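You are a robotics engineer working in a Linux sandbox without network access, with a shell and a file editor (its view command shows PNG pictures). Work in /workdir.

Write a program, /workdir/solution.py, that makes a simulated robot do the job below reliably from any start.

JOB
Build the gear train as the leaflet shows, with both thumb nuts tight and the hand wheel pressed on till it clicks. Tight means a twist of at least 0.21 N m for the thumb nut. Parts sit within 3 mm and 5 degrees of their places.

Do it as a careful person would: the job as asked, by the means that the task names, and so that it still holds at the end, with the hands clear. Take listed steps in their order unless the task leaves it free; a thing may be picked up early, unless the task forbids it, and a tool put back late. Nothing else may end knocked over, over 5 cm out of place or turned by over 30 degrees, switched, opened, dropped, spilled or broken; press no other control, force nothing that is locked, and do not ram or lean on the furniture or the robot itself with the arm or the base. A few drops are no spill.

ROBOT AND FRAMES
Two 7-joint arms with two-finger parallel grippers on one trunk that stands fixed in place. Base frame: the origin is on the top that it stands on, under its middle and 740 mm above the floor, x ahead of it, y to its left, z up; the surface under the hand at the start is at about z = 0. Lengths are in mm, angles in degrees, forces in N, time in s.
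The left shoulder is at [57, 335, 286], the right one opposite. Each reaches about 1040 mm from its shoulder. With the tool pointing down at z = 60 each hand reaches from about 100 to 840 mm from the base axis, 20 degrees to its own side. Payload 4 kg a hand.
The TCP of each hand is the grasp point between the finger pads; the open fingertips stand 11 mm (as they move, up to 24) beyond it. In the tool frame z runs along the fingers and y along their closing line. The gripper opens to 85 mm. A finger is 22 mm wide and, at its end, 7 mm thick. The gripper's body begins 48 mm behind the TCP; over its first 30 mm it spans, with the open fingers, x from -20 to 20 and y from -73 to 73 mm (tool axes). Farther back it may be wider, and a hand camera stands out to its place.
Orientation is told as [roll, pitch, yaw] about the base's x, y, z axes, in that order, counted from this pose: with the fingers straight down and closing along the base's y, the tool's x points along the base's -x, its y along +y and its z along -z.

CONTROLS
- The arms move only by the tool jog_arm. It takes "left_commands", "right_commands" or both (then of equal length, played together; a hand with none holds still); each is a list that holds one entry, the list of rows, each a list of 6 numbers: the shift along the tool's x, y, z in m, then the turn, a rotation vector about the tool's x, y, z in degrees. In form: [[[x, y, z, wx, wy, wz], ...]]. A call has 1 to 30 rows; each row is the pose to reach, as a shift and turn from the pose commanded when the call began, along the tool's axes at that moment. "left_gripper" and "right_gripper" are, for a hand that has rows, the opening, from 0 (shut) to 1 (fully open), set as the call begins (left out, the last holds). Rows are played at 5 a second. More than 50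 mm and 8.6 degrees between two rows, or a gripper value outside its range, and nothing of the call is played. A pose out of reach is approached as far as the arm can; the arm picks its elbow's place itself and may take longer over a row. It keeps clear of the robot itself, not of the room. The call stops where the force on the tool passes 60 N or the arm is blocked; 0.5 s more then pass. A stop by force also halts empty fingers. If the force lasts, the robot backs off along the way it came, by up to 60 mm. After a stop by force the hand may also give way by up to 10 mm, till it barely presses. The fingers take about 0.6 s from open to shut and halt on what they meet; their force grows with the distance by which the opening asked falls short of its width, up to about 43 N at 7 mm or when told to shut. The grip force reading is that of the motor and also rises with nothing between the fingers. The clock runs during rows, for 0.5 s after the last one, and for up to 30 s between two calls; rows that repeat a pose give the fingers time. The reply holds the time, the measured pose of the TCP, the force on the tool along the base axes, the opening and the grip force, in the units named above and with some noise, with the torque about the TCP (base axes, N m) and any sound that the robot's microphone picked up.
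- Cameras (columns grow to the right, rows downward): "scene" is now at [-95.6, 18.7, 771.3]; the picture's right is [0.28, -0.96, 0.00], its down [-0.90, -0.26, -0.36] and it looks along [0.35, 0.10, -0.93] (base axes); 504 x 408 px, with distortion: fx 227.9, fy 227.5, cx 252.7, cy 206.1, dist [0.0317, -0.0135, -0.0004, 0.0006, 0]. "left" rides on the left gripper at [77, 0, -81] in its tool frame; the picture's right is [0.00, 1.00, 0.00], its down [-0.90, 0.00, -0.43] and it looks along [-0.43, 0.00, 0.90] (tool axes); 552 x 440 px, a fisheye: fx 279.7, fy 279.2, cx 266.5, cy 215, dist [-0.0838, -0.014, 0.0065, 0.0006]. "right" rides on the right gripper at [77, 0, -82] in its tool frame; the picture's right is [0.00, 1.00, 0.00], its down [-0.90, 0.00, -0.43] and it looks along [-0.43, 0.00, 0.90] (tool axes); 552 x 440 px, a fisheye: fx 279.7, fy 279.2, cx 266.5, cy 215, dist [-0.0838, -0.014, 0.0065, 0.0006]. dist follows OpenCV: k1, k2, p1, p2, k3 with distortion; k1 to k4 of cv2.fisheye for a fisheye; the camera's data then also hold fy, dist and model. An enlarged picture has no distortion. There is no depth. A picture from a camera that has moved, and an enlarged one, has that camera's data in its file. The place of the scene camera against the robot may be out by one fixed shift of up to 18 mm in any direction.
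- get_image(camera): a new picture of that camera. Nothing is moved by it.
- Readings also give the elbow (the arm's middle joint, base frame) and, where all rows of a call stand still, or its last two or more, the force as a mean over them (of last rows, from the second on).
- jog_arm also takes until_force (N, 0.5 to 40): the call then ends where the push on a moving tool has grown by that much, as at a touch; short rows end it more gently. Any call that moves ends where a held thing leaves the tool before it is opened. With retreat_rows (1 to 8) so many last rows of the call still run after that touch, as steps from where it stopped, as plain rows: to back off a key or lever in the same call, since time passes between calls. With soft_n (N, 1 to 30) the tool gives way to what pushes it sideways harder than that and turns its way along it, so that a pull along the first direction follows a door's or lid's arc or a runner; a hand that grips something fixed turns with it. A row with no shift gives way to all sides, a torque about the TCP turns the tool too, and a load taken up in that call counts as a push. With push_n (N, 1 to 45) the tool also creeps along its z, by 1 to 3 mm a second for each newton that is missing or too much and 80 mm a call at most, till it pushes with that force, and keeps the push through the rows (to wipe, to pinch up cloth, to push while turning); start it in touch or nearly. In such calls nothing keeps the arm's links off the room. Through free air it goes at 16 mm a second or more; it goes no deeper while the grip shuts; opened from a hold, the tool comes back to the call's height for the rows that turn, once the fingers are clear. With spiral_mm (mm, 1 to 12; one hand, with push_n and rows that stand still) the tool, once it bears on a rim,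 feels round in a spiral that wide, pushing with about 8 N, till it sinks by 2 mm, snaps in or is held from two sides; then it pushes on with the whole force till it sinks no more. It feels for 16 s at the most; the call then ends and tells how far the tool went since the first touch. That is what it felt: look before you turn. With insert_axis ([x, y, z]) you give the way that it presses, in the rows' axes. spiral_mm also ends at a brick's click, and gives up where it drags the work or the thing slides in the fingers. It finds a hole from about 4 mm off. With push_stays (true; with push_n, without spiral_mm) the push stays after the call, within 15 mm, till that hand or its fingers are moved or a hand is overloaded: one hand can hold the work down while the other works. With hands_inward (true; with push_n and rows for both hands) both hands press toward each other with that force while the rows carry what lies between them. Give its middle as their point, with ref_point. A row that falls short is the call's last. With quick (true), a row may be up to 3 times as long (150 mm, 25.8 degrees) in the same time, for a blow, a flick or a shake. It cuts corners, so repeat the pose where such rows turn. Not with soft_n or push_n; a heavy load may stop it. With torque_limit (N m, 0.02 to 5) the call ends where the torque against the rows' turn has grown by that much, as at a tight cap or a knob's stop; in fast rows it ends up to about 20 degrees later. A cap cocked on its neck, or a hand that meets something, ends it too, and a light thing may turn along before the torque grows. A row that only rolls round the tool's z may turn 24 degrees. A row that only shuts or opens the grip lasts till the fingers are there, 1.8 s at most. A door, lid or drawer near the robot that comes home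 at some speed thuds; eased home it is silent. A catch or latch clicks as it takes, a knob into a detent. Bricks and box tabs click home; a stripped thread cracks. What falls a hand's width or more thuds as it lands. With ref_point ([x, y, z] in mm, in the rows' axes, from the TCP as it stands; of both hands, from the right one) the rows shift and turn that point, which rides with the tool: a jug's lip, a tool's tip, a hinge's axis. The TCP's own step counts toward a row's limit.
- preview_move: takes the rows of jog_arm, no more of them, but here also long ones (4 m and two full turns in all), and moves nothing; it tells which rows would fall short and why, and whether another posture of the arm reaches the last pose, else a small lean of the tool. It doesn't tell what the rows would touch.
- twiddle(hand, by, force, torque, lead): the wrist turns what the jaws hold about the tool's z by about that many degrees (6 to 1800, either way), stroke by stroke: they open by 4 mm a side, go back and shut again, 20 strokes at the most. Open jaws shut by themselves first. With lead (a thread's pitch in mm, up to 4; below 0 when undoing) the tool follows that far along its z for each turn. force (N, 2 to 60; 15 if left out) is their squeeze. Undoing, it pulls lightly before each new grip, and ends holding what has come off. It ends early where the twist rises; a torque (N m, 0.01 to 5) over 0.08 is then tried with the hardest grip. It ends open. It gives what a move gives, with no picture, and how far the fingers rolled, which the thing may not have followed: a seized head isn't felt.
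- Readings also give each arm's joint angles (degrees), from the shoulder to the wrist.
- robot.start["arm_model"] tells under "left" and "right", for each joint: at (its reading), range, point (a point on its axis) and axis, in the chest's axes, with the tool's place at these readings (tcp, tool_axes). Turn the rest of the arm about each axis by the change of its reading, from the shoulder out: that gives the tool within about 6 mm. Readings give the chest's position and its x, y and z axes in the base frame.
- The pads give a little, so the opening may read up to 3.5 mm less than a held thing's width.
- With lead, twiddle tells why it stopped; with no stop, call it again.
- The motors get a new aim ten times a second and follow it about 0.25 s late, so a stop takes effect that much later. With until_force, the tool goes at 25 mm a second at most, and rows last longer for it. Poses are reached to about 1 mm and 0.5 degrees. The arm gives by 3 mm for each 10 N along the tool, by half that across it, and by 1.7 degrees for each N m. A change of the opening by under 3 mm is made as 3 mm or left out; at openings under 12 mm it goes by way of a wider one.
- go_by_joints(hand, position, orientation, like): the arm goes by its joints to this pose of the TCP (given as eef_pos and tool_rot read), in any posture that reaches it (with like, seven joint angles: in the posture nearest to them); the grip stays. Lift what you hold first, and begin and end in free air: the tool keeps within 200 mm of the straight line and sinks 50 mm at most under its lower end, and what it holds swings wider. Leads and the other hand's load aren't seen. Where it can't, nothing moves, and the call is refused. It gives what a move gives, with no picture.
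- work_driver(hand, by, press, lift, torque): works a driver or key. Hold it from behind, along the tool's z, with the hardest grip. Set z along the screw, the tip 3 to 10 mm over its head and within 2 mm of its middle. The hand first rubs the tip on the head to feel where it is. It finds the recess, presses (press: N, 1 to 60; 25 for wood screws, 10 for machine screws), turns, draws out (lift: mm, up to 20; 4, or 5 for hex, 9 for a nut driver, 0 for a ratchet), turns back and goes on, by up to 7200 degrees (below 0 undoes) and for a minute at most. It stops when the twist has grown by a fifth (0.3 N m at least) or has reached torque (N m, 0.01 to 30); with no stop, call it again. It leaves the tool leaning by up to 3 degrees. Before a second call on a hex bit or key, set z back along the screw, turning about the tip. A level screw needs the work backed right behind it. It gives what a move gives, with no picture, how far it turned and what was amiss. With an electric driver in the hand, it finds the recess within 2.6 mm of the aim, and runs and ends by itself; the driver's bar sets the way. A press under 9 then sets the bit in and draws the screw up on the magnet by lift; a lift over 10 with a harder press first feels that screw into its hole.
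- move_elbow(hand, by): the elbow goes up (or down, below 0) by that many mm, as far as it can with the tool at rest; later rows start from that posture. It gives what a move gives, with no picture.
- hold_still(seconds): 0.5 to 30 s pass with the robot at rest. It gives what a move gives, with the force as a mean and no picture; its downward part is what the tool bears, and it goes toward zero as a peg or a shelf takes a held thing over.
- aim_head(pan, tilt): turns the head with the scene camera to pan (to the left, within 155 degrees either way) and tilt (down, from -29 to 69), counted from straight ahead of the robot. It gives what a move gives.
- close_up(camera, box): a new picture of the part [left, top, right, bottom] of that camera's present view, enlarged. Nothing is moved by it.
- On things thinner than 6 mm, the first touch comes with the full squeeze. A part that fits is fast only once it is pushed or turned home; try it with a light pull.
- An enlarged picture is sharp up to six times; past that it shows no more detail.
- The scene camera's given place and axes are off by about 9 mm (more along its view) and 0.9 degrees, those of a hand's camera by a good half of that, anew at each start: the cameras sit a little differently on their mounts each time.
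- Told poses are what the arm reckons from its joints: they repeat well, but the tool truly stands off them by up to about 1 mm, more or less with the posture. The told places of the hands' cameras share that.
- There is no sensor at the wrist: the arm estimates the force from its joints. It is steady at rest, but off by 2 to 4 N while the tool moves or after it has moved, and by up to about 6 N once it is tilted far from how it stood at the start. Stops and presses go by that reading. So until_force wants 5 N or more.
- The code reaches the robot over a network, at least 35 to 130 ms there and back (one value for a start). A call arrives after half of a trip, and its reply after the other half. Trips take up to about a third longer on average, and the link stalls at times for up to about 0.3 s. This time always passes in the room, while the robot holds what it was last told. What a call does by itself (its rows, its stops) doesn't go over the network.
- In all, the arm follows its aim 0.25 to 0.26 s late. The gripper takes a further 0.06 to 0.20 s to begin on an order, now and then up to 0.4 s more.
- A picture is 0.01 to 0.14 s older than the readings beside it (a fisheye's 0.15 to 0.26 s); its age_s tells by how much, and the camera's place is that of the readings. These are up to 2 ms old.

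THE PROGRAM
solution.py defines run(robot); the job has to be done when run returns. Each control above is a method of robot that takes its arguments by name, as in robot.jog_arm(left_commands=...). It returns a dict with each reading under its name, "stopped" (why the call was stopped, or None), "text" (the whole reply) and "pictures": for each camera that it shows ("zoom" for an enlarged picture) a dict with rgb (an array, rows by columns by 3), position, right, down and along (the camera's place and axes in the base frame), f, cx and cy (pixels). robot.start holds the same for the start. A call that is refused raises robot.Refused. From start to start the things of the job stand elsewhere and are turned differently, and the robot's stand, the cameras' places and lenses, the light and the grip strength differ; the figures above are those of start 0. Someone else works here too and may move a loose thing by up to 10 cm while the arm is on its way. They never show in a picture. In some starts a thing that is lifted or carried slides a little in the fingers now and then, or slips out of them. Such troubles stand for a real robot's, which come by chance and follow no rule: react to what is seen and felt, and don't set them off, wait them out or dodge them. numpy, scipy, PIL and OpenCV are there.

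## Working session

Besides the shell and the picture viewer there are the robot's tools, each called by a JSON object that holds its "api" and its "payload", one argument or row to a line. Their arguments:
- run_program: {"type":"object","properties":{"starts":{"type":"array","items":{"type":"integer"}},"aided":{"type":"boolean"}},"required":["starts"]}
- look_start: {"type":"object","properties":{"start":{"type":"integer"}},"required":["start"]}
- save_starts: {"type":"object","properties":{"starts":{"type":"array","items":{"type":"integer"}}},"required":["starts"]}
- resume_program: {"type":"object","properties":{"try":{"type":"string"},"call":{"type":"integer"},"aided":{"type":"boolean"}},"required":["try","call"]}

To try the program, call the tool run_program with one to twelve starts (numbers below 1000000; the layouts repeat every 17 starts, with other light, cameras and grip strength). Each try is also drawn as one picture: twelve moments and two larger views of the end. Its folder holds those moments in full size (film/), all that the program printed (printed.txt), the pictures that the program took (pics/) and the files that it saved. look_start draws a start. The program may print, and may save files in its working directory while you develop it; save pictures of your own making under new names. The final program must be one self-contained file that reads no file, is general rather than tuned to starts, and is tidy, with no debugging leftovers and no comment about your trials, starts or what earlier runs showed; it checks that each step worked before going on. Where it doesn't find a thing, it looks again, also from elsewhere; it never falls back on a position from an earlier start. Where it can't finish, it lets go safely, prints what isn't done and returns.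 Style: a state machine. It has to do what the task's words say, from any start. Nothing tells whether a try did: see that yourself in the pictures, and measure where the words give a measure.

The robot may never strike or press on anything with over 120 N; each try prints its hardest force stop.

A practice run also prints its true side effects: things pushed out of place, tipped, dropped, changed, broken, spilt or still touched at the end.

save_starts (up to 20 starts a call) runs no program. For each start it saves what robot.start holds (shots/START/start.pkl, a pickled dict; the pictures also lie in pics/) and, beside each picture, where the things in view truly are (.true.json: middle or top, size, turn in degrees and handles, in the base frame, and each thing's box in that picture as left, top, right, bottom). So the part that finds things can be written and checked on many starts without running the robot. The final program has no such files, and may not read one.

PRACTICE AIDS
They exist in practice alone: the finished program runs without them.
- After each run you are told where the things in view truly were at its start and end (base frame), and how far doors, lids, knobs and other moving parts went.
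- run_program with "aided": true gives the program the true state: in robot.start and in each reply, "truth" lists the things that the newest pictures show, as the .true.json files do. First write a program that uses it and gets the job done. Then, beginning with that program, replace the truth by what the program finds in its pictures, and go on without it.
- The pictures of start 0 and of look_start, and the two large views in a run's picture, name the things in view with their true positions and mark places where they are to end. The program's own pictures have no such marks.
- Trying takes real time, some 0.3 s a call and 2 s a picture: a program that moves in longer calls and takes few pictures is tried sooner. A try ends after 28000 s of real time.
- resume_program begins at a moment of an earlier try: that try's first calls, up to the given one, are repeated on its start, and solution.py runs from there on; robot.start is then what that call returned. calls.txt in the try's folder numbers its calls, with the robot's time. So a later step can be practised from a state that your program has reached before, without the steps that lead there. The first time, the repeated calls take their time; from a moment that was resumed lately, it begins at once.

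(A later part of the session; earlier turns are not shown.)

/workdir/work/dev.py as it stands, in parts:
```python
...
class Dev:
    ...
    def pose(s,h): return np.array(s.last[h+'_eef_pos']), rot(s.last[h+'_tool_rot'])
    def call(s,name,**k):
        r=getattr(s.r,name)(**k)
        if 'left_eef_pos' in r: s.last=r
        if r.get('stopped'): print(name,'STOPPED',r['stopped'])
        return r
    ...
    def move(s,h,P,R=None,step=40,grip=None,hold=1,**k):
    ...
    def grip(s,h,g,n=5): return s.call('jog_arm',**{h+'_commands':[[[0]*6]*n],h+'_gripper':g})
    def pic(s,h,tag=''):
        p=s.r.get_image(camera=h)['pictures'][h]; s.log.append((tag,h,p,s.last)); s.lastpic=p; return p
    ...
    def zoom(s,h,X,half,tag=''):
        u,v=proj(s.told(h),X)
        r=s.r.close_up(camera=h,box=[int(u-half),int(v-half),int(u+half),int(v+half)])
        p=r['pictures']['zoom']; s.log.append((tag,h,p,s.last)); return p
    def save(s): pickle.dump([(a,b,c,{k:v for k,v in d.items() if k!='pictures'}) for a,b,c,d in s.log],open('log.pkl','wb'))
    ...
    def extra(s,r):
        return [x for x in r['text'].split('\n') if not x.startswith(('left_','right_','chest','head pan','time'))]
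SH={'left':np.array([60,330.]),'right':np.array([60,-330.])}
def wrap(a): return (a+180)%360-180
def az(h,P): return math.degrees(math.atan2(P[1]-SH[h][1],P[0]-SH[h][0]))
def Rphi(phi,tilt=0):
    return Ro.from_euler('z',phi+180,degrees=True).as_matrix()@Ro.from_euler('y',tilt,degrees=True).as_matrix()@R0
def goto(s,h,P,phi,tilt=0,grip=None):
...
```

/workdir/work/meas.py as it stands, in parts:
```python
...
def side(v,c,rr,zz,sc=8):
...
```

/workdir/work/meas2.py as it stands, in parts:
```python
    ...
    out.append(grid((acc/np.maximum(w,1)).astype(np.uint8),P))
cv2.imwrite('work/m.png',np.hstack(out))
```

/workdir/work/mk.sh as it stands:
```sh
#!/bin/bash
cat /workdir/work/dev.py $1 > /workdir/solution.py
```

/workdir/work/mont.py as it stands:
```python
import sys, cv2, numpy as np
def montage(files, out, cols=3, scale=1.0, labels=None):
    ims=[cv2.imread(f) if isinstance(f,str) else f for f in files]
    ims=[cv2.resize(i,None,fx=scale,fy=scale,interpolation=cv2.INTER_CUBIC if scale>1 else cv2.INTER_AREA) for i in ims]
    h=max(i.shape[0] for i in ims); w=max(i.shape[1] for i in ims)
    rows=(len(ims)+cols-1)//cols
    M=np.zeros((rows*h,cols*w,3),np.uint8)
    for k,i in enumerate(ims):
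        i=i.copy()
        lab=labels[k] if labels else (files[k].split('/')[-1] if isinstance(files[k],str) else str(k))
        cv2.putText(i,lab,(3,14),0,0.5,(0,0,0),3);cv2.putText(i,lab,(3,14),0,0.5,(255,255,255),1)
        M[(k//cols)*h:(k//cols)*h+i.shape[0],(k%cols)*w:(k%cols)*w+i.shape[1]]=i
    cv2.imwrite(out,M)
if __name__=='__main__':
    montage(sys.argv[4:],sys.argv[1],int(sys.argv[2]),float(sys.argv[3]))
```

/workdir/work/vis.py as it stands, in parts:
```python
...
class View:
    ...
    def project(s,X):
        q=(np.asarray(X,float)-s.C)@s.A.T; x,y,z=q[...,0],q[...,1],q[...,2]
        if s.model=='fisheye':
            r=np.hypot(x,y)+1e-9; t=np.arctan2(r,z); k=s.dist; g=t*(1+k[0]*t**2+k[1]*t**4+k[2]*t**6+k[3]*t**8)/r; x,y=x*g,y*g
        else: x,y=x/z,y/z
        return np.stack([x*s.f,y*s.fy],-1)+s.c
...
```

{"api": "run_program", "payload": {
  "starts": [3],
  "aided": true
}}

```text
start 3: the program ran to its end; ended at 58 s after 33 calls; force stops 0; side effects: none; picture: runs/007_start3/film.png
truly, at the start (base frame, mm): red gear middle [330.0, 368.0, 20.0], turned -55.0 degrees; yellow gear middle [243.0, 577.0, 20.0], turned -163.0 degrees; green gear middle [227.0, 460.0, 15.0], turned -154.0 degrees; short spacer middle [138.0, 327.0, 5.0], turned -103.0 degrees; blue pinion middle [373.0, 96.0, 32.0], turned -89.0 degrees; long pillar middle [354.0, 305.0, 21.0], turned -85.0 degrees; long pillar middle [357.0, 140.0, 21.0], turned -163.0 degrees; bearing bridge middle [310.0, 200.0, 19.0], turned -90.0 degrees; thumb nut middle [48.0, 201.0, 8.0], turned -26.0 degrees; thumb nut middle [322.0, 5.0, 8.0], turned -163.0 degrees; hand wheel middle [171.0, -153.0, 11.0], turned -86.0 degrees; leaflet middle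 [510.0, 215.0, 133.0], turned -89.0 degrees; pliers middle [748.0, 401.0, 18.0], turned 90.0 degrees
truly, at the end (base frame, mm): red gear middle [330.0, 368.0, 20.0], turned -55.0 degrees; yellow gear middle [243.0, 577.0, 20.0], turned -163.0 degrees; green gear middle [227.0, 460.0, 15.0], turned -154.0 degrees; short spacer middle [138.0, 327.0, 5.0], turned -103.0 degrees; blue pinion middle [373.0, 96.0, 32.0], turned -89.0 degrees; long pillar middle [354.0, 305.0, 21.0], turned -85.0 degrees; long pillar middle [357.0, 140.0, 21.0], turned -163.0 degrees; bearing bridge middle [310.0, 200.0, 19.0], turned -90.0 degrees; thumb nut middle [48.0, 201.0, 8.0], turned -26.0 degrees; thumb nut middle [322.0, 5.0, 8.0], turned -163.0 degrees; hand wheel middle [171.0, -153.0, 11.0], turned -86.0 degrees; leaflet middle [510.0, 215.0, 133.0], turned -89.0 degrees
truly, parts that move: cordless heat gun power switch turns from -12 (shut) to 12 (open) degrees: -12 at the start, -12 to -12 on the way, -12 at the end
 6.2 [329.9, -250.1, 249.7] [-0.2, -0.1, 180.0] F [-1.2, 0.9, 1.2] T [-0.05, -0.31, 0.12] w 85.1 0.0 [37.7, 0.0, 21.9, 118.0, -0.3, 62.1, -15.7]
 14.7 [330.3, 199.7, 400.0] [0.0, 0.1, 90.0] F [0.2, 0.4, 1.6] T [0.12, 0.09, -0.1] w 85.1 0.0 [43.4, -2.5, 17.1, 91.8, 0.6, 90.5, 63.7]
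 16.7 [329.6, 50.1, 299.6] [0.0, 0.1, 90.1] F [1.6, -2.8, 1.6] T [0.55, 0.31, -0.03] w 85.1 0.0 [58.1, 11.8, 15.2, 94.9, -3.3, 73.7, 47.6]
 22.8 [329.6, 99.4, 329.9] [-0.1, 0.4, -90.0] F [-0.1, 0.4, 1.5] T [-0.01, -0.1, -0.03] w 85.1 0.0 [71.2, 6.8, 35.1, 96.1, -3.7, 78.7, -125.5]
 25.1 [330.5, 20.8, 330.4] [0.0, -50.1, -90.1] F [2.1, -0.5, -4.8] T [-0.28, 0.27, -0.23] w 85.1 0.1 [56.8, 2.2, 44.3, 122.7, -61.3, 60.9, -68.0]
 27.6 [330.0, -249.8, 249.7] [0.3, 0.1, -179.9] F [0.2, 1.0, 0.5] T [-0.08, -0.16, 0.06] w 85.1 0.1 [38.0, -0.1, 21.6, 118.0, 0.3, 62.0, -16.5]
 30.3 [330.1, -249.9, 250.0] [-0.2, -0.2, -179.9] F [-0.2, -0.5, 2.0] T [0.19, -0.17, 0.14] w 26.0 0.0 [37.7, 0.0, 21.8, 117.9, -0.3, 62.2, -15.6]
 35.3 [330.1, -250.2, 250.4] [-0.1, 0.1, 89.7] F [-0.1, 0.5, 0.9] T [-0.1, -0.18, -0.04] w 85.1 0.0 [35.8, -0.1, 19.5, 117.9, 0.2, 62.2, -106.7]
 38.0 [330.2, -250.1, 249.9] [-0.1, 0.1, 90.3] F [-0.6, 1.5, -0.6] T [-0.22, -0.09, 0.06] w 25.6 0.1 [35.7, -0.1, 19.5, 117.9, 0.2, 62.0, -106.1]
 43.3 [396.0, 95.1, 330.0] [0.2, -45.4, -174.4] F [2.8, -2.5, -0.3] T [0.44, 0.4, -0.48] w 85.1 0.0 [7.8, 45.9, -31.3, 55.8, -8.6, 117.7, -45.2]
 46.0 [396.4, 96.3, 330.1] [0.2, -45.3, -175.4] F [3.6, -2.0, -0.4] T [0.35, 0.44, -0.35] w 85.1 0.1 [3.1, 49.6, -46.6, 55.0, -0.7, 117.7, -52.1]
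 57.7 [380.9, -119.9, 200.4] [0.1, -39.8, 90.2] F [-1.7, 0.0, -1.5] T [0.06, -0.28, -0.1] w 25.6 0.1 [-2.0, 18.0, -4.9, 124.1, -53.3, 50.5, -52.6]
```

```bash
cd /workdir; cat > work/meas3.py <<'E'
import sys; sys.path.insert(0,'work')
from vis import *
from mont import montage
L=pickle.load(open('runs/007_start3/log.pkl','rb'))
ims=[]
for t,h,p,l in L:
    if t!='hand': continue
    v=View(p); c=np.array(l['right_eef_pos']); sc=2.0
    a=np.arange(-110,130,1/sc); z=np.arange(220,-40,-1/sc); A,Z=np.meshgrid(a,z)
    P=c+A[...,None]*np.array([1,0,0.])+Z[...,None]*np.array([0,0,1.]); uv=v.project(P).astype(np.float32)
    im=cv2.remap(v.rgb,uv[...,0],uv[...,1],cv2.INTER_LINEAR)[...,::-1]; im=(255*(im/255.)**0.6).astype(np.uint8)
    for zt in range(-40,220,20):
        y=int((220-zt)*sc); im[y-1,::4]=(0,255,0); cv2.putText(im,str(zt),(0,y),0,0.35,(0,0,255),1)
    for xt in range(-100,130,20):
        x=int((xt+110)*sc); im[::4,x]=(0,255,0); cv2.putText(im,str(xt),(x-10,510),0,0.35,(0,0,255),1)
    ims.append(im)
print(v.C)
ims+=[L[-4][2]['rgb'][...,::-1],L[-2][2]['rgb'][...,::-1]]
montage(ims,'work/m.png',3,1.0)
E
python3 work/meas3.py
```

```text
[330.8 132.3 324.6]
```

View /workdir/work/m.png

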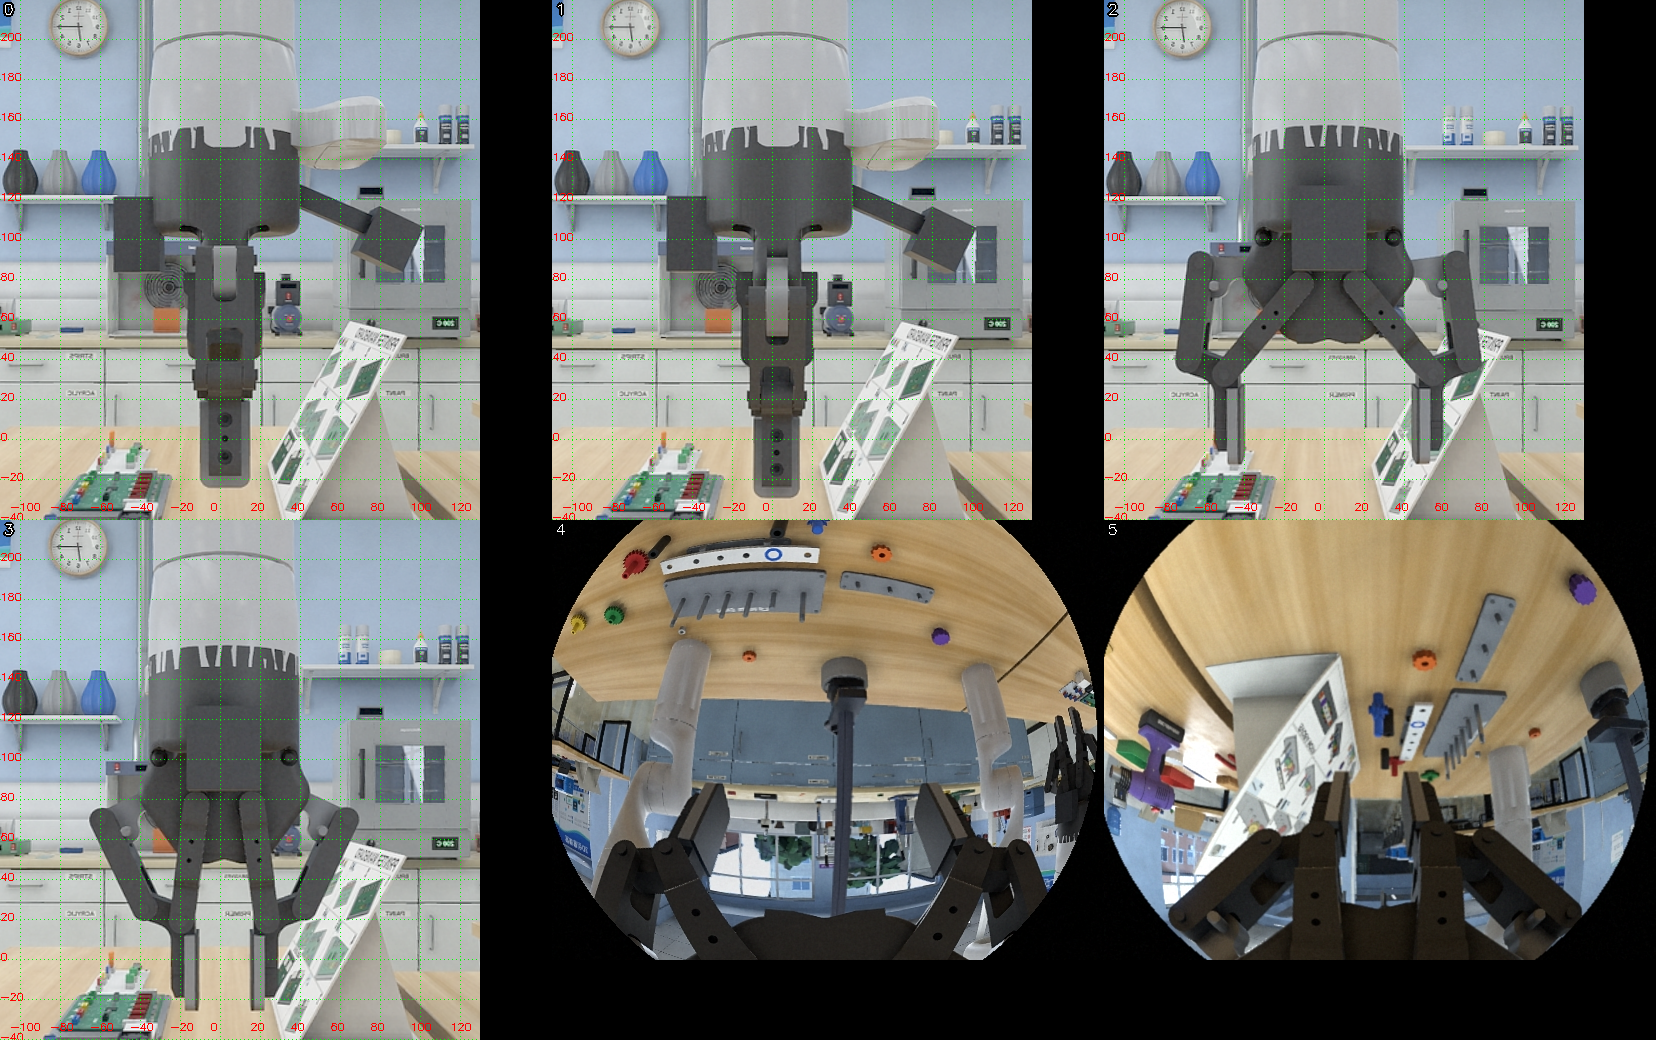

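```bash
cd /workdir
cat > work/meas4.py <<'E'
import sys; sys.path.insert(0,'work')
from meas import *
P=[View(p,m) for t,h,p,l in L if t=='pin']
ims=[side(P[0],(224.3,100.8),12,(-2,80),10),side(P[1],(224.6,145),12,(-2,80),10),side(P[1],(224.8,181),12,(-2,80),10),side(P[2],(225.3,217),12,(-2,80),10)]
Q={t:View(p,m) for t,h,p,l in L}
ims.append(side(Q['red'],(331,366.5),28,(-22,60),10))
cv2.imwrite('work/m.png',np.hstack(ims))
E
python3 work/meas4.py
```

```text
(no output)
```

View /workdir/work/m.png

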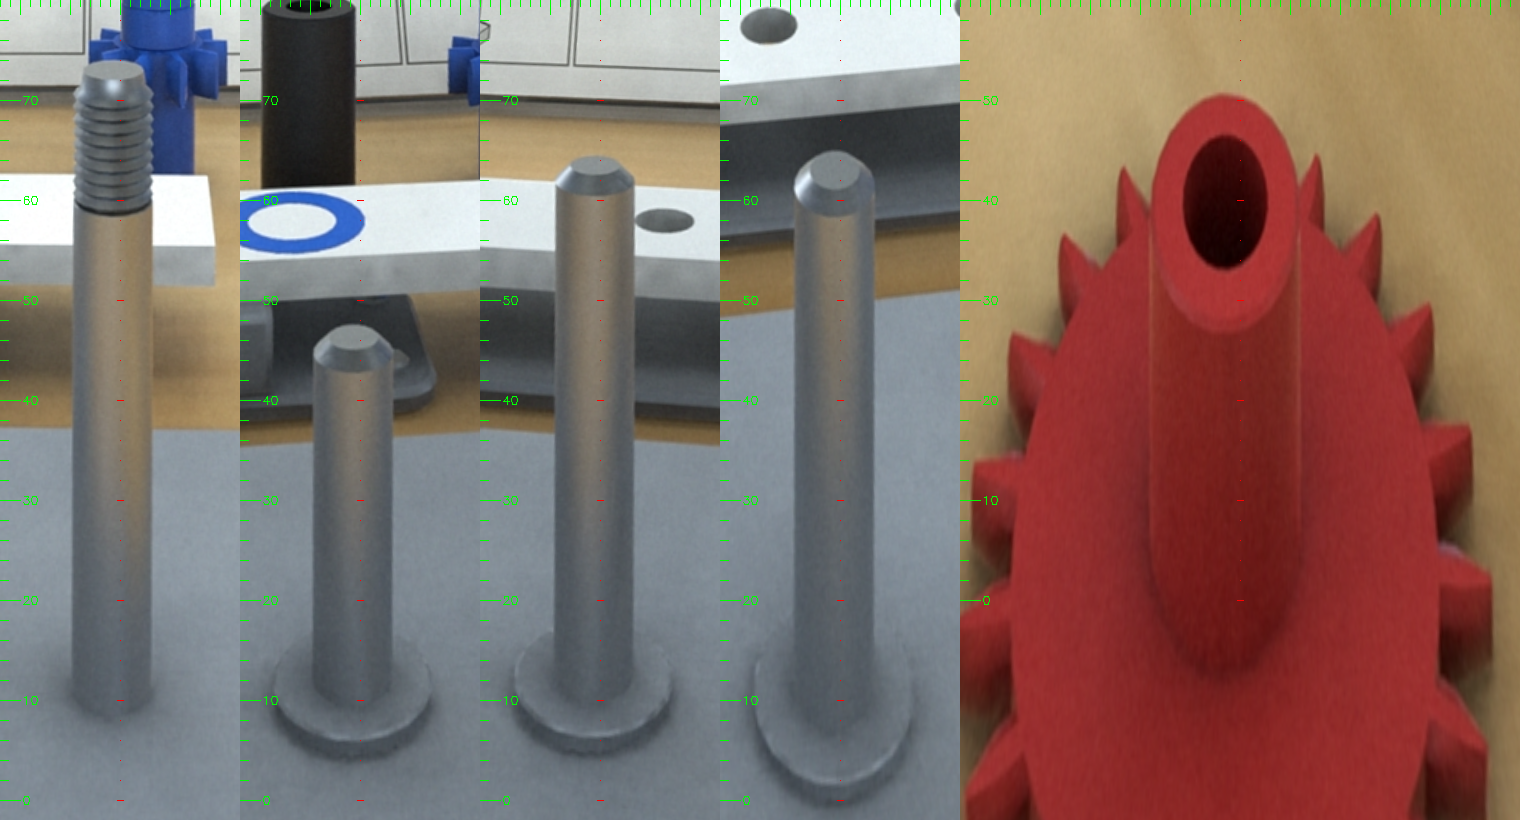

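```bash
cd /workdir
cat > work/e5.py <<'E'
def tip(w): return 24-57.15+math.sqrt(57.15**2-(w/2-6)**2)
KIND={'red gear':(15,14,40),'yellow gear':(15,22,40),'green gear':(15,21.5,30),'short spacer':(15,1.8,10),'blue pinion':(12,42,64),'long pillar':(18,15,43),'bearing bridge':(26,-3,6),'thumb nut':(28,2.5,15),'hand wheel':(35,6,22)}
STEPS=[('red gear',-54,12,63),('yellow gear',-18,12,63),('short spacer',18,33,63),('green gear',18,22,63),('blue pinion',54,12,46),('long pillar',-98,10,73),('long pillar',98,10,73),('bearing bridge',0,53,76),('thumb nut',-98,68,73),('thumb nut',98,68,73),('hand wheel',54,62,76)]
def run(robot):
    d=Dev(robot); T={}
    def truth(r=None):
        return (r or d.last).get('truth',[])
    def near(name,X,r=None):
        c=[t for t in truth(r) if t['name']==name]
        return min(c,key=lambda t:np.linalg.norm(np.array(t['centre'])-X)) if c else None
    def rel(h,name,tag):
        p,R=d.pose(h); t=near(name,p)
        print('   ',tag,'t',d.last['time'],'tcp',p,'F',d.last[h+'_wrist_force'],'w',d.last[h+'_gripper_width'],d.last[h+'_grasp_force'],'rel',None if t is None else (R.T@(np.array(t['centre'])-p),'tilt',t['tilt'],'z',t['foot_top_z']),[x for x in d.extra(d.last) if 'allow' not in x])
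    def fine(h,P,phi):
        for i in range(3):
            d.move(h,P,Rphi(phi),hold=1)
            if np.linalg.norm(d.pose(h)[0]-P)<0.4: break
    def park(h):
        p=d.pose(h)[0]; s=1 if h=='left' else -1
        d.move(h,[p[0],p[1],max(p[2],330)]); d.goto(h,[380,s*420,340],s*30)
    park('left'); park('right')
    r=robot.get_image(camera='scene'); things=truth(r)
    b=[t for t in things if t['name']=='bearing bridge'][0]; a=math.radians(b['yaw'])
    e1=np.array([math.cos(a),math.sin(a),0]); e2=np.array([-e1[1],e1[0],0]); C=np.array([*b['centre'][:2],0])-85*e2
    used=[]; cur=None
    for name,s,zb,ztop in STEPS:
        S=C+s*e1
        t=min([t for t in things if t['name']==name and t['centre'] not in used],key=lambda t:np.linalg.norm(np.array(t['centre'])-S)); used.append(t['centre'])
        X=np.array(t['centre'],float); w,tz,H=KIND[name]
        def score(h): return max(abs(np.linalg.norm(X[:2]-SH[h])-470),abs(np.linalg.norm(S[:2]-SH[h])-470))-(40 if h==cur else 0)
        h=min(SH,key=score)
        if cur and cur!=h: park(cur)
        cur=h
        phiS=min([b['yaw'],b['yaw']+180],key=lambda f:abs(wrap(f-az(h,S))))
        def clear(f):
            u=np.array([math.cos(math.radians(f+90)),math.sin(math.radians(f+90)),0])
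            return min(min(np.linalg.norm((X+k*u-o['centre'])[:2])-(26 if 'gear' in o['name'] else 15) for k in(-30,30)) for o in things if o['centre'] not in used)
        phi=phiS if 'bridge' in name else math.degrees(math.atan2(X[1],X[0])) if np.linalg.norm(X[:2])<150 else min([az(h,X)+k for k in range(-90,91,30)],key=lambda f:abs(wrap(f-phiS))/10-min(clear(f),25))
        print(name,h,X,phi,phiS)
        d.goto(h,[X[0],X[1],175],phi,grip=min(1,(w+20)/85)); r=robot.get_image(camera=h); t=near(name,X,r)
        if np.linalg.norm(np.array(t['centre'])-X)>2: print('MOVED',X,t); X=np.array(t['centre'],float); d.goto(h,[X[0],X[1],175],phi)
        z0=t['foot_top_z'][0]; zt=z0+tz+tip(w)
        fine(h,[X[0],X[1],zt+H-tz+8],phi); rel(h,name,'hover')
        d.move(h,[X[0],X[1],zt],Rphi(phi),until_force=10); rel(h,name,'down')
        d.grip(h,0,4); rel(h,name,'shut')
        d.move(h,[X[0],X[1],zt+20]); rel(h,name,'up')
        off=tz+tip(w)
        d.move(h,[X[0],X[1],95+off]); rel(h,name,'up')
        d.goto(h,[S[0],S[1],95+off],phiS); rel(h,name,'carried')
        fine(h,[S[0],S[1],ztop+4+off],phiS); rel(h,name,'above')
        d.zoom(h,d.pose(h)[0]-[0,0,25],70,name)
        if d.last[h+'_gripper_width']<5: print('LOST'); d.pic(h); break
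        d.move(h,[S[0],S[1],zb-1.5+off],Rphi(phiS),step=4,until_force=9); rel(h,name,'in')
        if 'nut' in name:
            for i in range(4):
                r=d.call('twiddle',hand=h,by=1800,force=15,torque=0.28,lead=1.25); rel(h,name,'twiddle')
                if 'torque' in str(r['stopped']) or 'twist' in ' '.join(d.extra(r)): break
        elif 'wheel' in name:
            d.call('jog_arm',**{h+'_commands':[[[0]*6]*12]},push_n=30); rel(h,name,'pressed')
        elif d.pose(h)[0][2]-off>zb+2:
            d.call('jog_arm',**{h+'_commands':[[[0]*6]*5]},push_n=10,spiral_mm=3); rel(h,name,'spiral')
        d.grip(h,(w+14)/85,3); rel(h,name,'open')
        p=d.pose(h)[0]; d.move(h,[p[0],p[1],130]); rel(h,name,'left')
        d.zoom(h,S+[0,0,45],70,name+' placed')
    d.save()
E
work/mk.sh work/e5.py
```

```text
(no output)
```

{"api": "run_program", "payload": {
  "starts": [12],
  "aided": true
}}

```text
start 12: the program crashed; ended at 457 s after 190 calls; force stops 0; side effects: none; picture: runs/008_start12/film.png
truly, at the start (base frame, mm): red gear middle [421.0, 345.0, 20.0], turned -49.0 degrees; yellow gear middle [459.0, 427.0, 20.0], turned -180.0 degrees; green gear middle [258.0, 262.0, 15.0], turned 114.0 degrees; short spacer middle [423.0, 266.0, 5.0], turned 136.0 degrees; blue pinion middle [187.0, 177.0, 32.0], turned -10.0 degrees; long pillar middle [102.0, 121.0, 21.0], turned 4.0 degrees; long pillar middle [366.0, -14.0, 21.0], turned -68.0 degrees; bearing bridge middle [361.0, 64.0, 19.0], turned -135.0 degrees; thumb nut middle [432.0, 49.0, 8.0], turned 48.0 degrees; thumb nut middle [283.0, -65.0, 8.0], turned -13.0 degrees; hand wheel middle [113.0, -3.0, 11.0], turned -171.0 degrees; leaflet middle [501.0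, -77.0, 133.0], turned -135.0 degrees
truly, at the end (base frame, mm): 
truly, parts that move: cordless heat gun power switch turns from -12 (shut) to 12 (open) degrees: -12 at the start, -12 to -12 on the way, -12 at the end
'tilt', 0, 'z', [20.0, 35.0]) []
    up t 407.4 tcp [283.3 -65.  121. ] F [-0.9, 0.1, -1.3] w 27.6 45.8 rel (array([-1.02,  0.38, 18.  ]), 'tilt', 0, 'z', [95.0, 110.0]) []
    carried t 409.0 tcp [231.8  54.9 120.9] F [-0.3, 0.2, 0.2] w 27.6 45.5 rel (array([-1.17,  0.16, 17.9 ]), 'tilt', 0, 'z', [95.0, 111.0]) []
    above t 411.8 tcp [231.5  56.1 105.8] F [-1.8, -3.1, 22.5] w 27.3 46.1 rel (array([-1.16,  0.48, 17.8 ]), 'tilt', 6, 'z', [79.0, 98.0]) []
jog_arm STOPPED stopped in row 3 (right hand): the force on the tool changed by as much as was asked; the commanded pose now lies on the row's line, as far along as the tool got
    in t 413.1 tcp [231.5  56.  105.4] F [-0.8, 0.6, 4.7] w 26.7 46.1 rel (array([-1.01,  0.43, 16.4 ]), 'tilt', 6, 'z', [80.0, 98.0]) ["stopped in row 3 (right hand): the force on the tool changed by as much as was asked; the commanded pose now lies on the row's line, as far along as the tool got"]
twiddle STOPPED the grip shut on nothing
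    twiddle t 434.1 tcp [232.   44.2 107.3] F [-0.1, 1.0, 1.1] w 0.0 37.1 rel None ['fingers rolled: 180.0', 'strokes: 2', 'stopped: the grip shut on nothing']
twiddle STOPPED the grip shut on nothing
    twiddle t 435.5 tcp [232.   44.2 107.3] F [-0.3, 0.9, 1.1] w 0.0 36.7 rel None ['fingers rolled: 0.0', 'strokes: 0', 'stopped: the grip shut on nothing']
twiddle STOPPED the grip shut on nothing
    twiddle t 450.0 tcp [231.5  44.1 107.7] F [-0.6, 1.1, 0.2] w 0.0 36.8 rel None ['fingers rolled: 1.0', 'strokes: 1', 'stopped: the grip shut on nothing']
twiddle STOPPED the jaws are shut, and hold nothing
    twiddle t 452.1 tcp [231.6  44.  107.7] F [-0.6, 1.1, 0.2] w 0.0 36.5 rel None ['fingers rolled: 0.0', 'strokes: 0', 'stopped: the jaws are shut, and hold nothing']
    open t 453.6 tcp [231.7  43.9 107.7] F [-0.4, 1.4, 0.2] w 42.5 0.2 rel None []
    left t 454.5 tcp [231.1  43.5 129.6] F [-0.1, 0.8, -0.5] w 42.5 0.0 rel None []
hand wheel right [113.  -3.  11.] -1.5207696611437658 45.0
Traceback (most recent call last):
  File "solution.py", line 115, in run
    if np.linalg.norm(np.array(t['centre'])-X)>2: print('MOVED',X,t); X=np.array(t['centre'],float); d.goto(h,[X[0],X[1],175],phi)
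                               ~^^^^^^^^^^
TypeError: 'NoneType' object is not subscriptable
```

```bash
cd /workdir; grep -v STOPPED runs/008_start12/printed.txt | sed -e "s/stopped in row.*got/STOP/" -e "s/array//; s/'tilt', //; s/'z', //; s/  */ /g" | grep -v -E "^ (hover|up|carried)" | cut -c1-210 | head -70
```

```text
red gear left [421. 345. 20.] 32.37934237360122 45.0
 down t 24.8 tcp [420.5 344.5 37.8] F [-0.4, -1.2, -0.5] w 34.7 0.1 rel (([ 0.69, -0.09, 17.8 ]), 0, [0.0, 40.0]) []
 shut t 26.5 tcp [420.5 344.6 37.9] F [0.0, -1.2, -1.3] w 14.9 45.9 rel (([ 1.48, 0.37, 17.9 ]), 0, [0.0, 40.0]) []
 above t 33.4 tcp [338.4 161.9 105.2] F [-1.5, -1.2, -1.7] w 14.9 46.1 rel (([ 1.17, -0.36, 17.2 ]), 0, [67.0, 108.0]) []
 in t 37.2 tcp [338.2 160.8 49.7] F [-2.8, -2.7, 3.9] w 14.9 45.7 rel (([ 1.47, -0.32, 17.69]), 0, [12.0, 52.0]) []
 open t 38.9 tcp [338.2 160.8 49.7] F [0.1, 0.6, 0.2] w 29.1 0.0 rel (([ 1.47, -0.32, 17.69]), 0, [12.0, 52.0]) []
 left t 40.3 tcp [339.5 161.9 128.7] F [-0.9, -2.5, -1.7] w 29.4 0.1 rel (([-0.28, 0.08, 96.7 ]), 0, [12.0, 52.0]) []
yellow gear left [459. 427. 20.] 43.663978431863185 45.0
 down t 47.0 tcp [458.7 426.6 46.6] F [-0.1, -0.4, -0.1] w 35.6 0.0 rel (([ 0.45, -0.22, 26.6 ]), 0, [0.0, 40.0]) []
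 shut t 48.5 tcp [458.7 426.6 46.7] F [0.0, -0.4, 0.2] w 14.9 45.3 rel (([ 0.45, -0.22, 26.7 ]), 0, [0.0, 40.0]) []
 above t 56.1 tcp [313.3 136.3 112.9] F [0.4, -1.7, -0.6] w 14.9 46.1 rel (([ 0.38, -0.61, 26.9 ]), 1, [66.0, 106.0]) []
 in t 59.7 tcp [313.4 135.5 66.6] F [-1.5, -0.8, 1.0] w 14.9 46.0 rel (([ 0.87, -1.3 , 26.6 ]), 0, [20.0, 60.0]) ["STOP"]
 spiral t 71.3 tcp [313.2 134.8 66.1] F [-0.6, 0.4, -1.2] w 14.9 46.0 rel (([ 0.39, -0.76, 26.11]), 1, [19.0, 60.0]) ['the left tool went since the first touch: [-0.1, -0.7, -0.4]', 'stopped in row 5 (left hand
 open t 72.7 tcp [313.2 134.8 66.1] F [-0.5, 0.0, -1.3] w 28.8 0.0 rel (([ 0.39, -0.76, 26.11]), 1, [19.0, 60.0]) []
 left t 73.8 tcp [313. 134.9 130.1] F [-0.1, -0.2, -1.3] w 28.8 0.1 rel (([-0.32, 0.01, 90.11]), 1, [19.0, 60.0]) []
short spacer left [423. 266. 5.] 50.00102472143173 45.0
 down t 80.9 tcp [422.9 265.3 26. ] F [-1.9, -0.1, -0.9] w 34.7 0.1 rel (([ 0.64, -0.41, 21. ]), 0, [0.0, 10.0]) []
 shut t 82.4 tcp [422.9 265.3 26. ] F [-1.7, -0.4, -0.8] w 14.9 45.6 rel (([ 0.64, -0.41, 21. ]), 0, [0.0, 10.0]) []
 above t 87.4 tcp [288. 111.2 92.5] F [-1.2, -0.5, -0.1] w 14.9 46.0 rel (([ 0.49, -0.57, 21.5 ]), 0, [66.0, 76.0]) []
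 in t 88.6 tcp [288.7 110.6 88.5] F [-1.1, -1.1, -0.1] w 14.9 45.9 rel (([ 1.39, -0.78, 21.49]), 1, [62.0, 72.0]) ["STOP"]
 spiral t 93.9 tcp [287.7 109.9 38.1] F [0.8, -1.4, -0.4] w 14.9 45.8 rel (([ 0.99, -0.53, 21.1 ]), 0, [12.0, 22.0]) ['the left tool went since the first touch: [-0.2, -0.4, -49.6]', 'stopped in row 5 (left han
 open t 95.4 tcp [287.7 109.8 38.1] F [0.3, -1.1, -0.7] w 28.8 0.1 rel (([ 1.02, -0.6 , 21.1 ]), 0, [12.0, 22.0]) []
 left t 96.7 tcp [287.1 109.1 129.7] F [-1.3, -1.4, -1.0] w 28.8 0.1 rel (([ 1.78, -0.7 , 112.7 ]), 0, [12.0, 22.0]) []
green gear right [258. 262. 15.] 41.50700076177091 45.0
 down t 113.1 tcp [257. 261.4 44.6] F [0.1, 1.3, 0.7] w 35.3 0.1 rel (([ 1.2 , 0.37, 29.6 ]), 0, [0.0, 30.0]) []
 shut t 114.8 tcp [257. 261.5 44.9] F [0.0, 1.4, 1.1] w 13.9 45.5 rel (([ 1.08, 0.5 , 29.9 ]), 0, [0.0, 30.0]) []
 above t 121.1 tcp [288.3 111.5 112.5] F [-0.7, -0.7, -0.6] w 13.9 45.4 rel (([ 0.85, 0.04, 29.5 ]), 1, [67.0, 98.0]) []
 in t 122.5 tcp [289. 112.4 107.3] F [0.2, -0.3, 0.4] w 13.9 45.6 rel (([-0.28, 0.18, 29.3 ]), 3, [61.0, 95.0]) ["STOP"]
 spiral t 130.1 tcp [286.8 109.7 81.9] F [0.1, 0.4, 2.0] w 13.9 45.8 rel (([ 1.14, 0.07, 29.93]), 0, [37.0, 67.0]) ['the right tool went since the first touch: [-0.9, -1.9, -15.2]', 'stopped in row 5 (right han
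 open t 131.6 tcp [286.8 109.7 81.9] F [0.3, 0.6, 0.7] w 28.8 0.1 rel (([ 1.14, 0.07, 29.93]), 1, [36.0, 68.0]) []
 left t 132.8 tcp [286.8 110. 129.9] F [1.1, 0.7, -0.7] w 28.8 0.0 rel (([-0.07, 0.67, 77.91]), 1, [36.0, 68.0]) []
blue pinion right [187. 177. 32.] 45.937169165298315 45.0
 down t 137.5 tcp [187.5 176.1 65.7] F [-0.6, 0.1, 0.1] w 31.9 0.1 rel (([ 0.3 , -0.98, 33.7 ]), 0, [0.0, 64.0]) []
 shut t 139.2 tcp [187.4 176.2 65.8] F [-0.6, 0.2, 0.1] w 11.5 45.6 rel (([ 0.27, 0.57, 33.8 ]), 1, [0.0, 64.0]) []
 above t 145.9 tcp [262.6 86.1 116.6] F [-0.2, 0.0, -0.7] w 11.5 46.3 rel (([-0.55, -0.29, 33.6 ]), 0, [51.0, 115.0]) []
 in t 147.3 tcp [262.6 86. 110.2] F [0.0, -0.2, 0.1] w 11.5 46.2 rel (([ 0.28, 0.34, 34.2 ]), 1, [44.0, 108.0]) ["STOP"]
 spiral t 166.3 tcp [262.4 85.4 77.8] F [-2.2, -1.2, 7.1] w 11.5 46.3 rel (([ 0.49, 0.04, 33.81]), 0, [12.0, 76.0]) ['the right tool went since the first touch: [-0.3, -0.2, -0.1]']
 open t 168.2 tcp [262.5 85.3 77.8] F [0.0, -0.6, -0.6] w 26.4 0.0 rel (([ 0.49, -0.22, 33.81]), 0, [12.0, 76.0]) []
 left t 169.4 tcp [263.2 84.7 126.8] F [-0.6, 0.2, -0.6] w 26.4 0.2 rel (([-0.11, -1.07, 82.8 ]), 0, [12.0, 76.0]) []
long pillar right [366. -14. 21.] 45.92107465855061 45.0
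 down t 176.7 tcp [366.1 -14.9 38.4] F [-0.5, 0.6, -0.3] w 38.4 0.0 rel (([ 0.52, -0.67, 17.4 ]), 0, [0.0, 43.0]) []
 shut t 178.4 tcp [365.2 -14.3 38.7] F [-0.2, 0.3, 0.1] w 16.7 45.5 rel (([ 0.71, 0.4 , 17.7 ]), 0, [0.0, 43.0]) []
 above t 185.5 tcp [369.9 192.7 116. ] F [-0.8, 0.4, 0.6] w 16.7 46.1 rel (([ 0.4 , -0.11, 17. ]), 1, [77.0, 120.0]) []
 in t 189.9 tcp [369.9 193.1 48.4] F [-2.4, -3.5, 3.1] w 16.7 45.1 rel (([ 0. , 0.14, 17.4 ]), 0, [10.0, 53.0]) []
 open t 191.6 tcp [369.9 193.1 48.4] F [0.3, -0.1, 0.7] w 31.6 0.2 rel (([ 0.68, -0.57, 17.4 ]), 0, [10.0, 53.0]) []
 left t 193.0 tcp [370.8 193.9 129.7] F [-0.5, 1.2, -1.0] w 31.6 0.1 rel (([-0.67, -0.64, 98.7 ]), 0, [10.0, 53.0]) []
long pillar right [102. 121. 21.] 54.67959616540995 45.0
 down t 199.1 tcp [102.2 121. 39.5] F [-1.2, 0.8, -0.4] w 37.5 0.1 rel (([-0.05, -0.1 , 18.5 ]), 0, [0.0, 43.0]) []
 shut t 200.9 tcp [102.6 121. 39.6] F [-0.1, -0.2, -0.4] w 18.0 45.6 rel (([-0.26, -0.52, 17.6 ]), 0, [0.0, 43.0]) []
 above t 206.2 tcp [231.4 54.7 115.8] F [0.8, 0.0, 0.3] w 18.0 45.9 rel (([-0.78, 0.28, 17.8 ]), 0, [77.0, 120.0]) []
 in t 208.2 tcp [231.6 55.1 97.9] F [0.3, -0.6, 0.4] w 18.0 45.9 rel (([-0.5 , -0.29, 17.9 ]), 0, [59.0, 102.0]) ["STOP"]
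 spiral t 216.8 tcp [230.9 54.8 48.9] F [0.3, -0.6, 0.7] w 18.0 45.5 rel (([ 0.06, -0.16, 17.9 ]), 0, [10.0, 53.0]) ['the right tool went since the first touch: [-0.6, -0.5, -49.1]', 'stopped in row 5 (right ha
 open t 218.4 tcp [230.9 54.8 48.9] F [0.3, -0.4, -0.1] w 31.6 0.1 rel (([ 0.06, -0.16, 17.9 ]), 0, [10.0, 53.0]) []
 left t 219.7 tcp [230.7 54.8 130.7] F [0.4, 0.0, -1.5] w 31.6 0.0 rel (([-0.69, -0.28, 99.7 ]), 0, [10.0, 53.0]) []
bearing bridge right [361. 64. 19.] 45.0 45.0
 down t 224.3 tcp [360.9 64.1 36.9] F [-1.0, 0.3, 0.4] w 46.5 0.1 rel (([-0. , 0.11, 17.9 ]), 0, [16.0, 22.0]) []
 shut t 226.1 tcp [360.9 64.2 37. ] F [-0.6, 0.8, 0.8] w 26.0 45.8 rel (([-0.78, -0.52, 18. ]), 0, [16.0, 22.0]) []
 above t 232.3 tcp [300.4 124. 101.6] F [-0.5, 0.7, -0.8] w 26.0 45.3 rel (([-0.31, -0.19, 17.6 ]), 0, [80.0, 87.0]) []
 in t 234.2 tcp [300.9 124.4 87.9] F [0.0, 0.4, 1.7] w 26.0 45.9 rel (([-0.92, -0.26, 17.9 ]), 0, [67.0, 73.0]) ["STOP"]
 spiral t 243.6 tcp [301.2 122.6 87.9] F [-0.7, 0.0, 1.4] w 26.0 45.6 rel (([-0.5 , 0.72, 17.89]), 2, [66.0, 74.0]) ['the right tool went since the first touch: [0.2, -2.0, 0.0]', 'stopped in row 5 (right hand)
 open t 244.9 tcp [301.2 122.6 87.5] F [-0.3, 0.3, 0.0] w 39.7 0.1 rel (([ 1.62, 0.05, 19.5 ]), 7, [52.0, 84.0]) []
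 left t 246.1 tcp [301.6 122.2 129.9] F [0.3, -0.4, -1.1] w 39.7 0.1 rel (([ 1.77, 0.52, 61.9 ]), 7, [52.0, 84.0]) []
thumb nut right [432. 49. 8.] 45.53403307895209 45.0
 down t 252.1 tcp [432.6 48.9 25.6] F [0.0, -0.5, -0.4] w 47.7 0.1 rel (([-0.32, -0.5 , 17.6 ]), 0, [0.0, 15.0]) []
 shut t 253.8 tcp [432.5 49.1 26. ] F [-0.6, -0.4, -0.9] w 26.7 45.6 rel (([-0.52, -0.32, 18. ]), 0, [0.0, 15.0]) []
 above t 260.6 tcp [369.4 193. 102.7] F [-0.8, 0.3, 0.3] w 26.7 46.0 rel (([-0.25, -0.22, 18.7 ]), 0, [77.0, 92.0]) []
 in t 262.0 tcp [370. 193.2 92.3] F [-2.0, -1.7, 1.0] w 26.7 45.9 rel (([-0.08, 0.11, 18.3 ]), 0, [66.0, 81.0]) []
 twiddle t 324.2 tcp [369.7 192.3 90.3] F [-1.1, 0.8, -0.8] w 40.9 0.1 rel (([-0.81, -0.11, 19.3 ]), 0, [63.0, 78.0]) ['fingers rolled: 890.0', 'strokes: 6']
 twiddle t 392.2 tcp [370.4 192.6 88.4] F [-0.7, 0.7, -0.1] w 40.3 0.0 rel (([-0.31, -0.12, 20.41]), 0, [61.0, 76.0]) ['fingers rolled: 681.0', 'strokes: 6', 'stopped: the twist at the wrist rose to the torque 
 open t 393.4 tcp [370.4 192.5 88.4] F [-0.7, 0.7, 0.0] w 40.3 0.0 rel (([-0.41, -0.16, 20.41]), 0, [61.0, 76.0]) []
```

View /workdir/runs/008_start12/film.png

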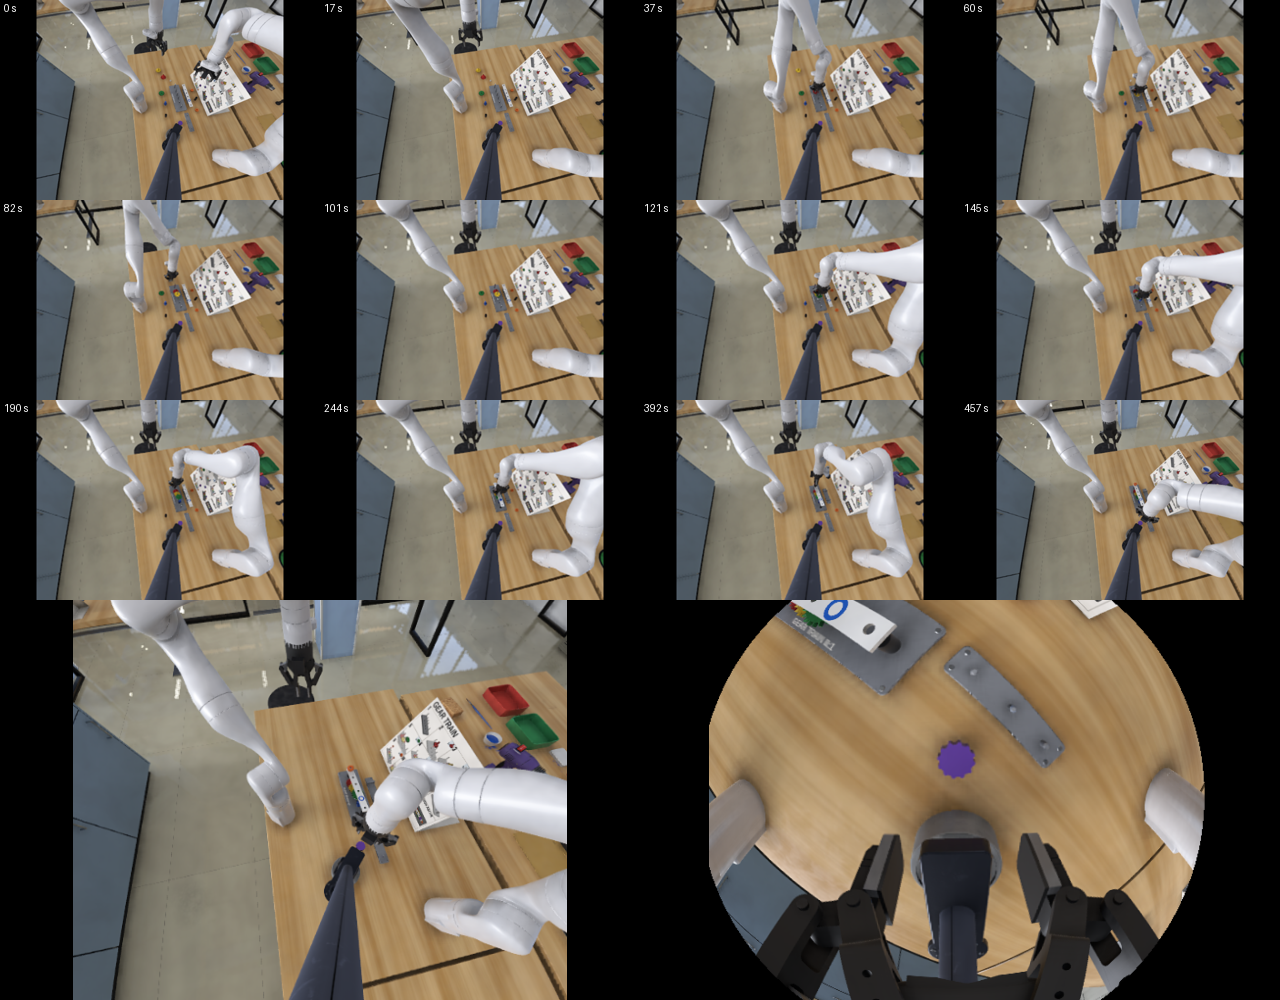

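```bash
cd /workdir; grep STOPPED runs/008_start12/printed.txt | sort | uniq -c | cut -c1-330; python3 - <<'E'
import sys,glob,cv2; sys.path.insert(0,'work')
from mont import montage
f=sorted(glob.glob('runs/008_start12/pics/*zoom.png'))
montage([f[i] for i in (0,2,3,4,6,7,8,10,14,15,16,17)],'work/m.png',4,0.75)
E
```

```text
      1 jog_arm STOPPED stopped in row 15 (left hand): the force on the tool changed by as much as was asked; the commanded pose now lies on the row's line, as far along as the tool got
      1 jog_arm STOPPED stopped in row 3 (left hand): the force on the tool changed by as much as was asked; the commanded pose now lies on the row's line, as far along as the tool got
      1 jog_arm STOPPED stopped in row 3 (right hand): the force on the tool changed by as much as was asked; the commanded pose now lies on the row's line, as far along as the tool got
      2 jog_arm STOPPED stopped in row 4 (right hand): the force on the tool changed by as much as was asked; the commanded pose now lies on the row's line, as far along as the tool got
      2 jog_arm STOPPED stopped in row 5 (left hand): it sank and bears again, or is held from two sides; the commanded pose is now the measured one
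      3 jog_arm STOPPED stopped in row 5 (right hand): it sank and bears again, or is held from two sides; the commanded pose is now the measured one
      2 jog_arm STOPPED stopped in row 7 (right hand): the force on the tool changed by as much as was asked; the commanded pose now lies on the row's line, as far along as the tool got
      3 twiddle STOPPED the grip shut on nothing
      1 twiddle STOPPED the jaws are shut, and hold nothing
      1 twiddle STOPPED the twist at the wrist rose to the torque asked for
```

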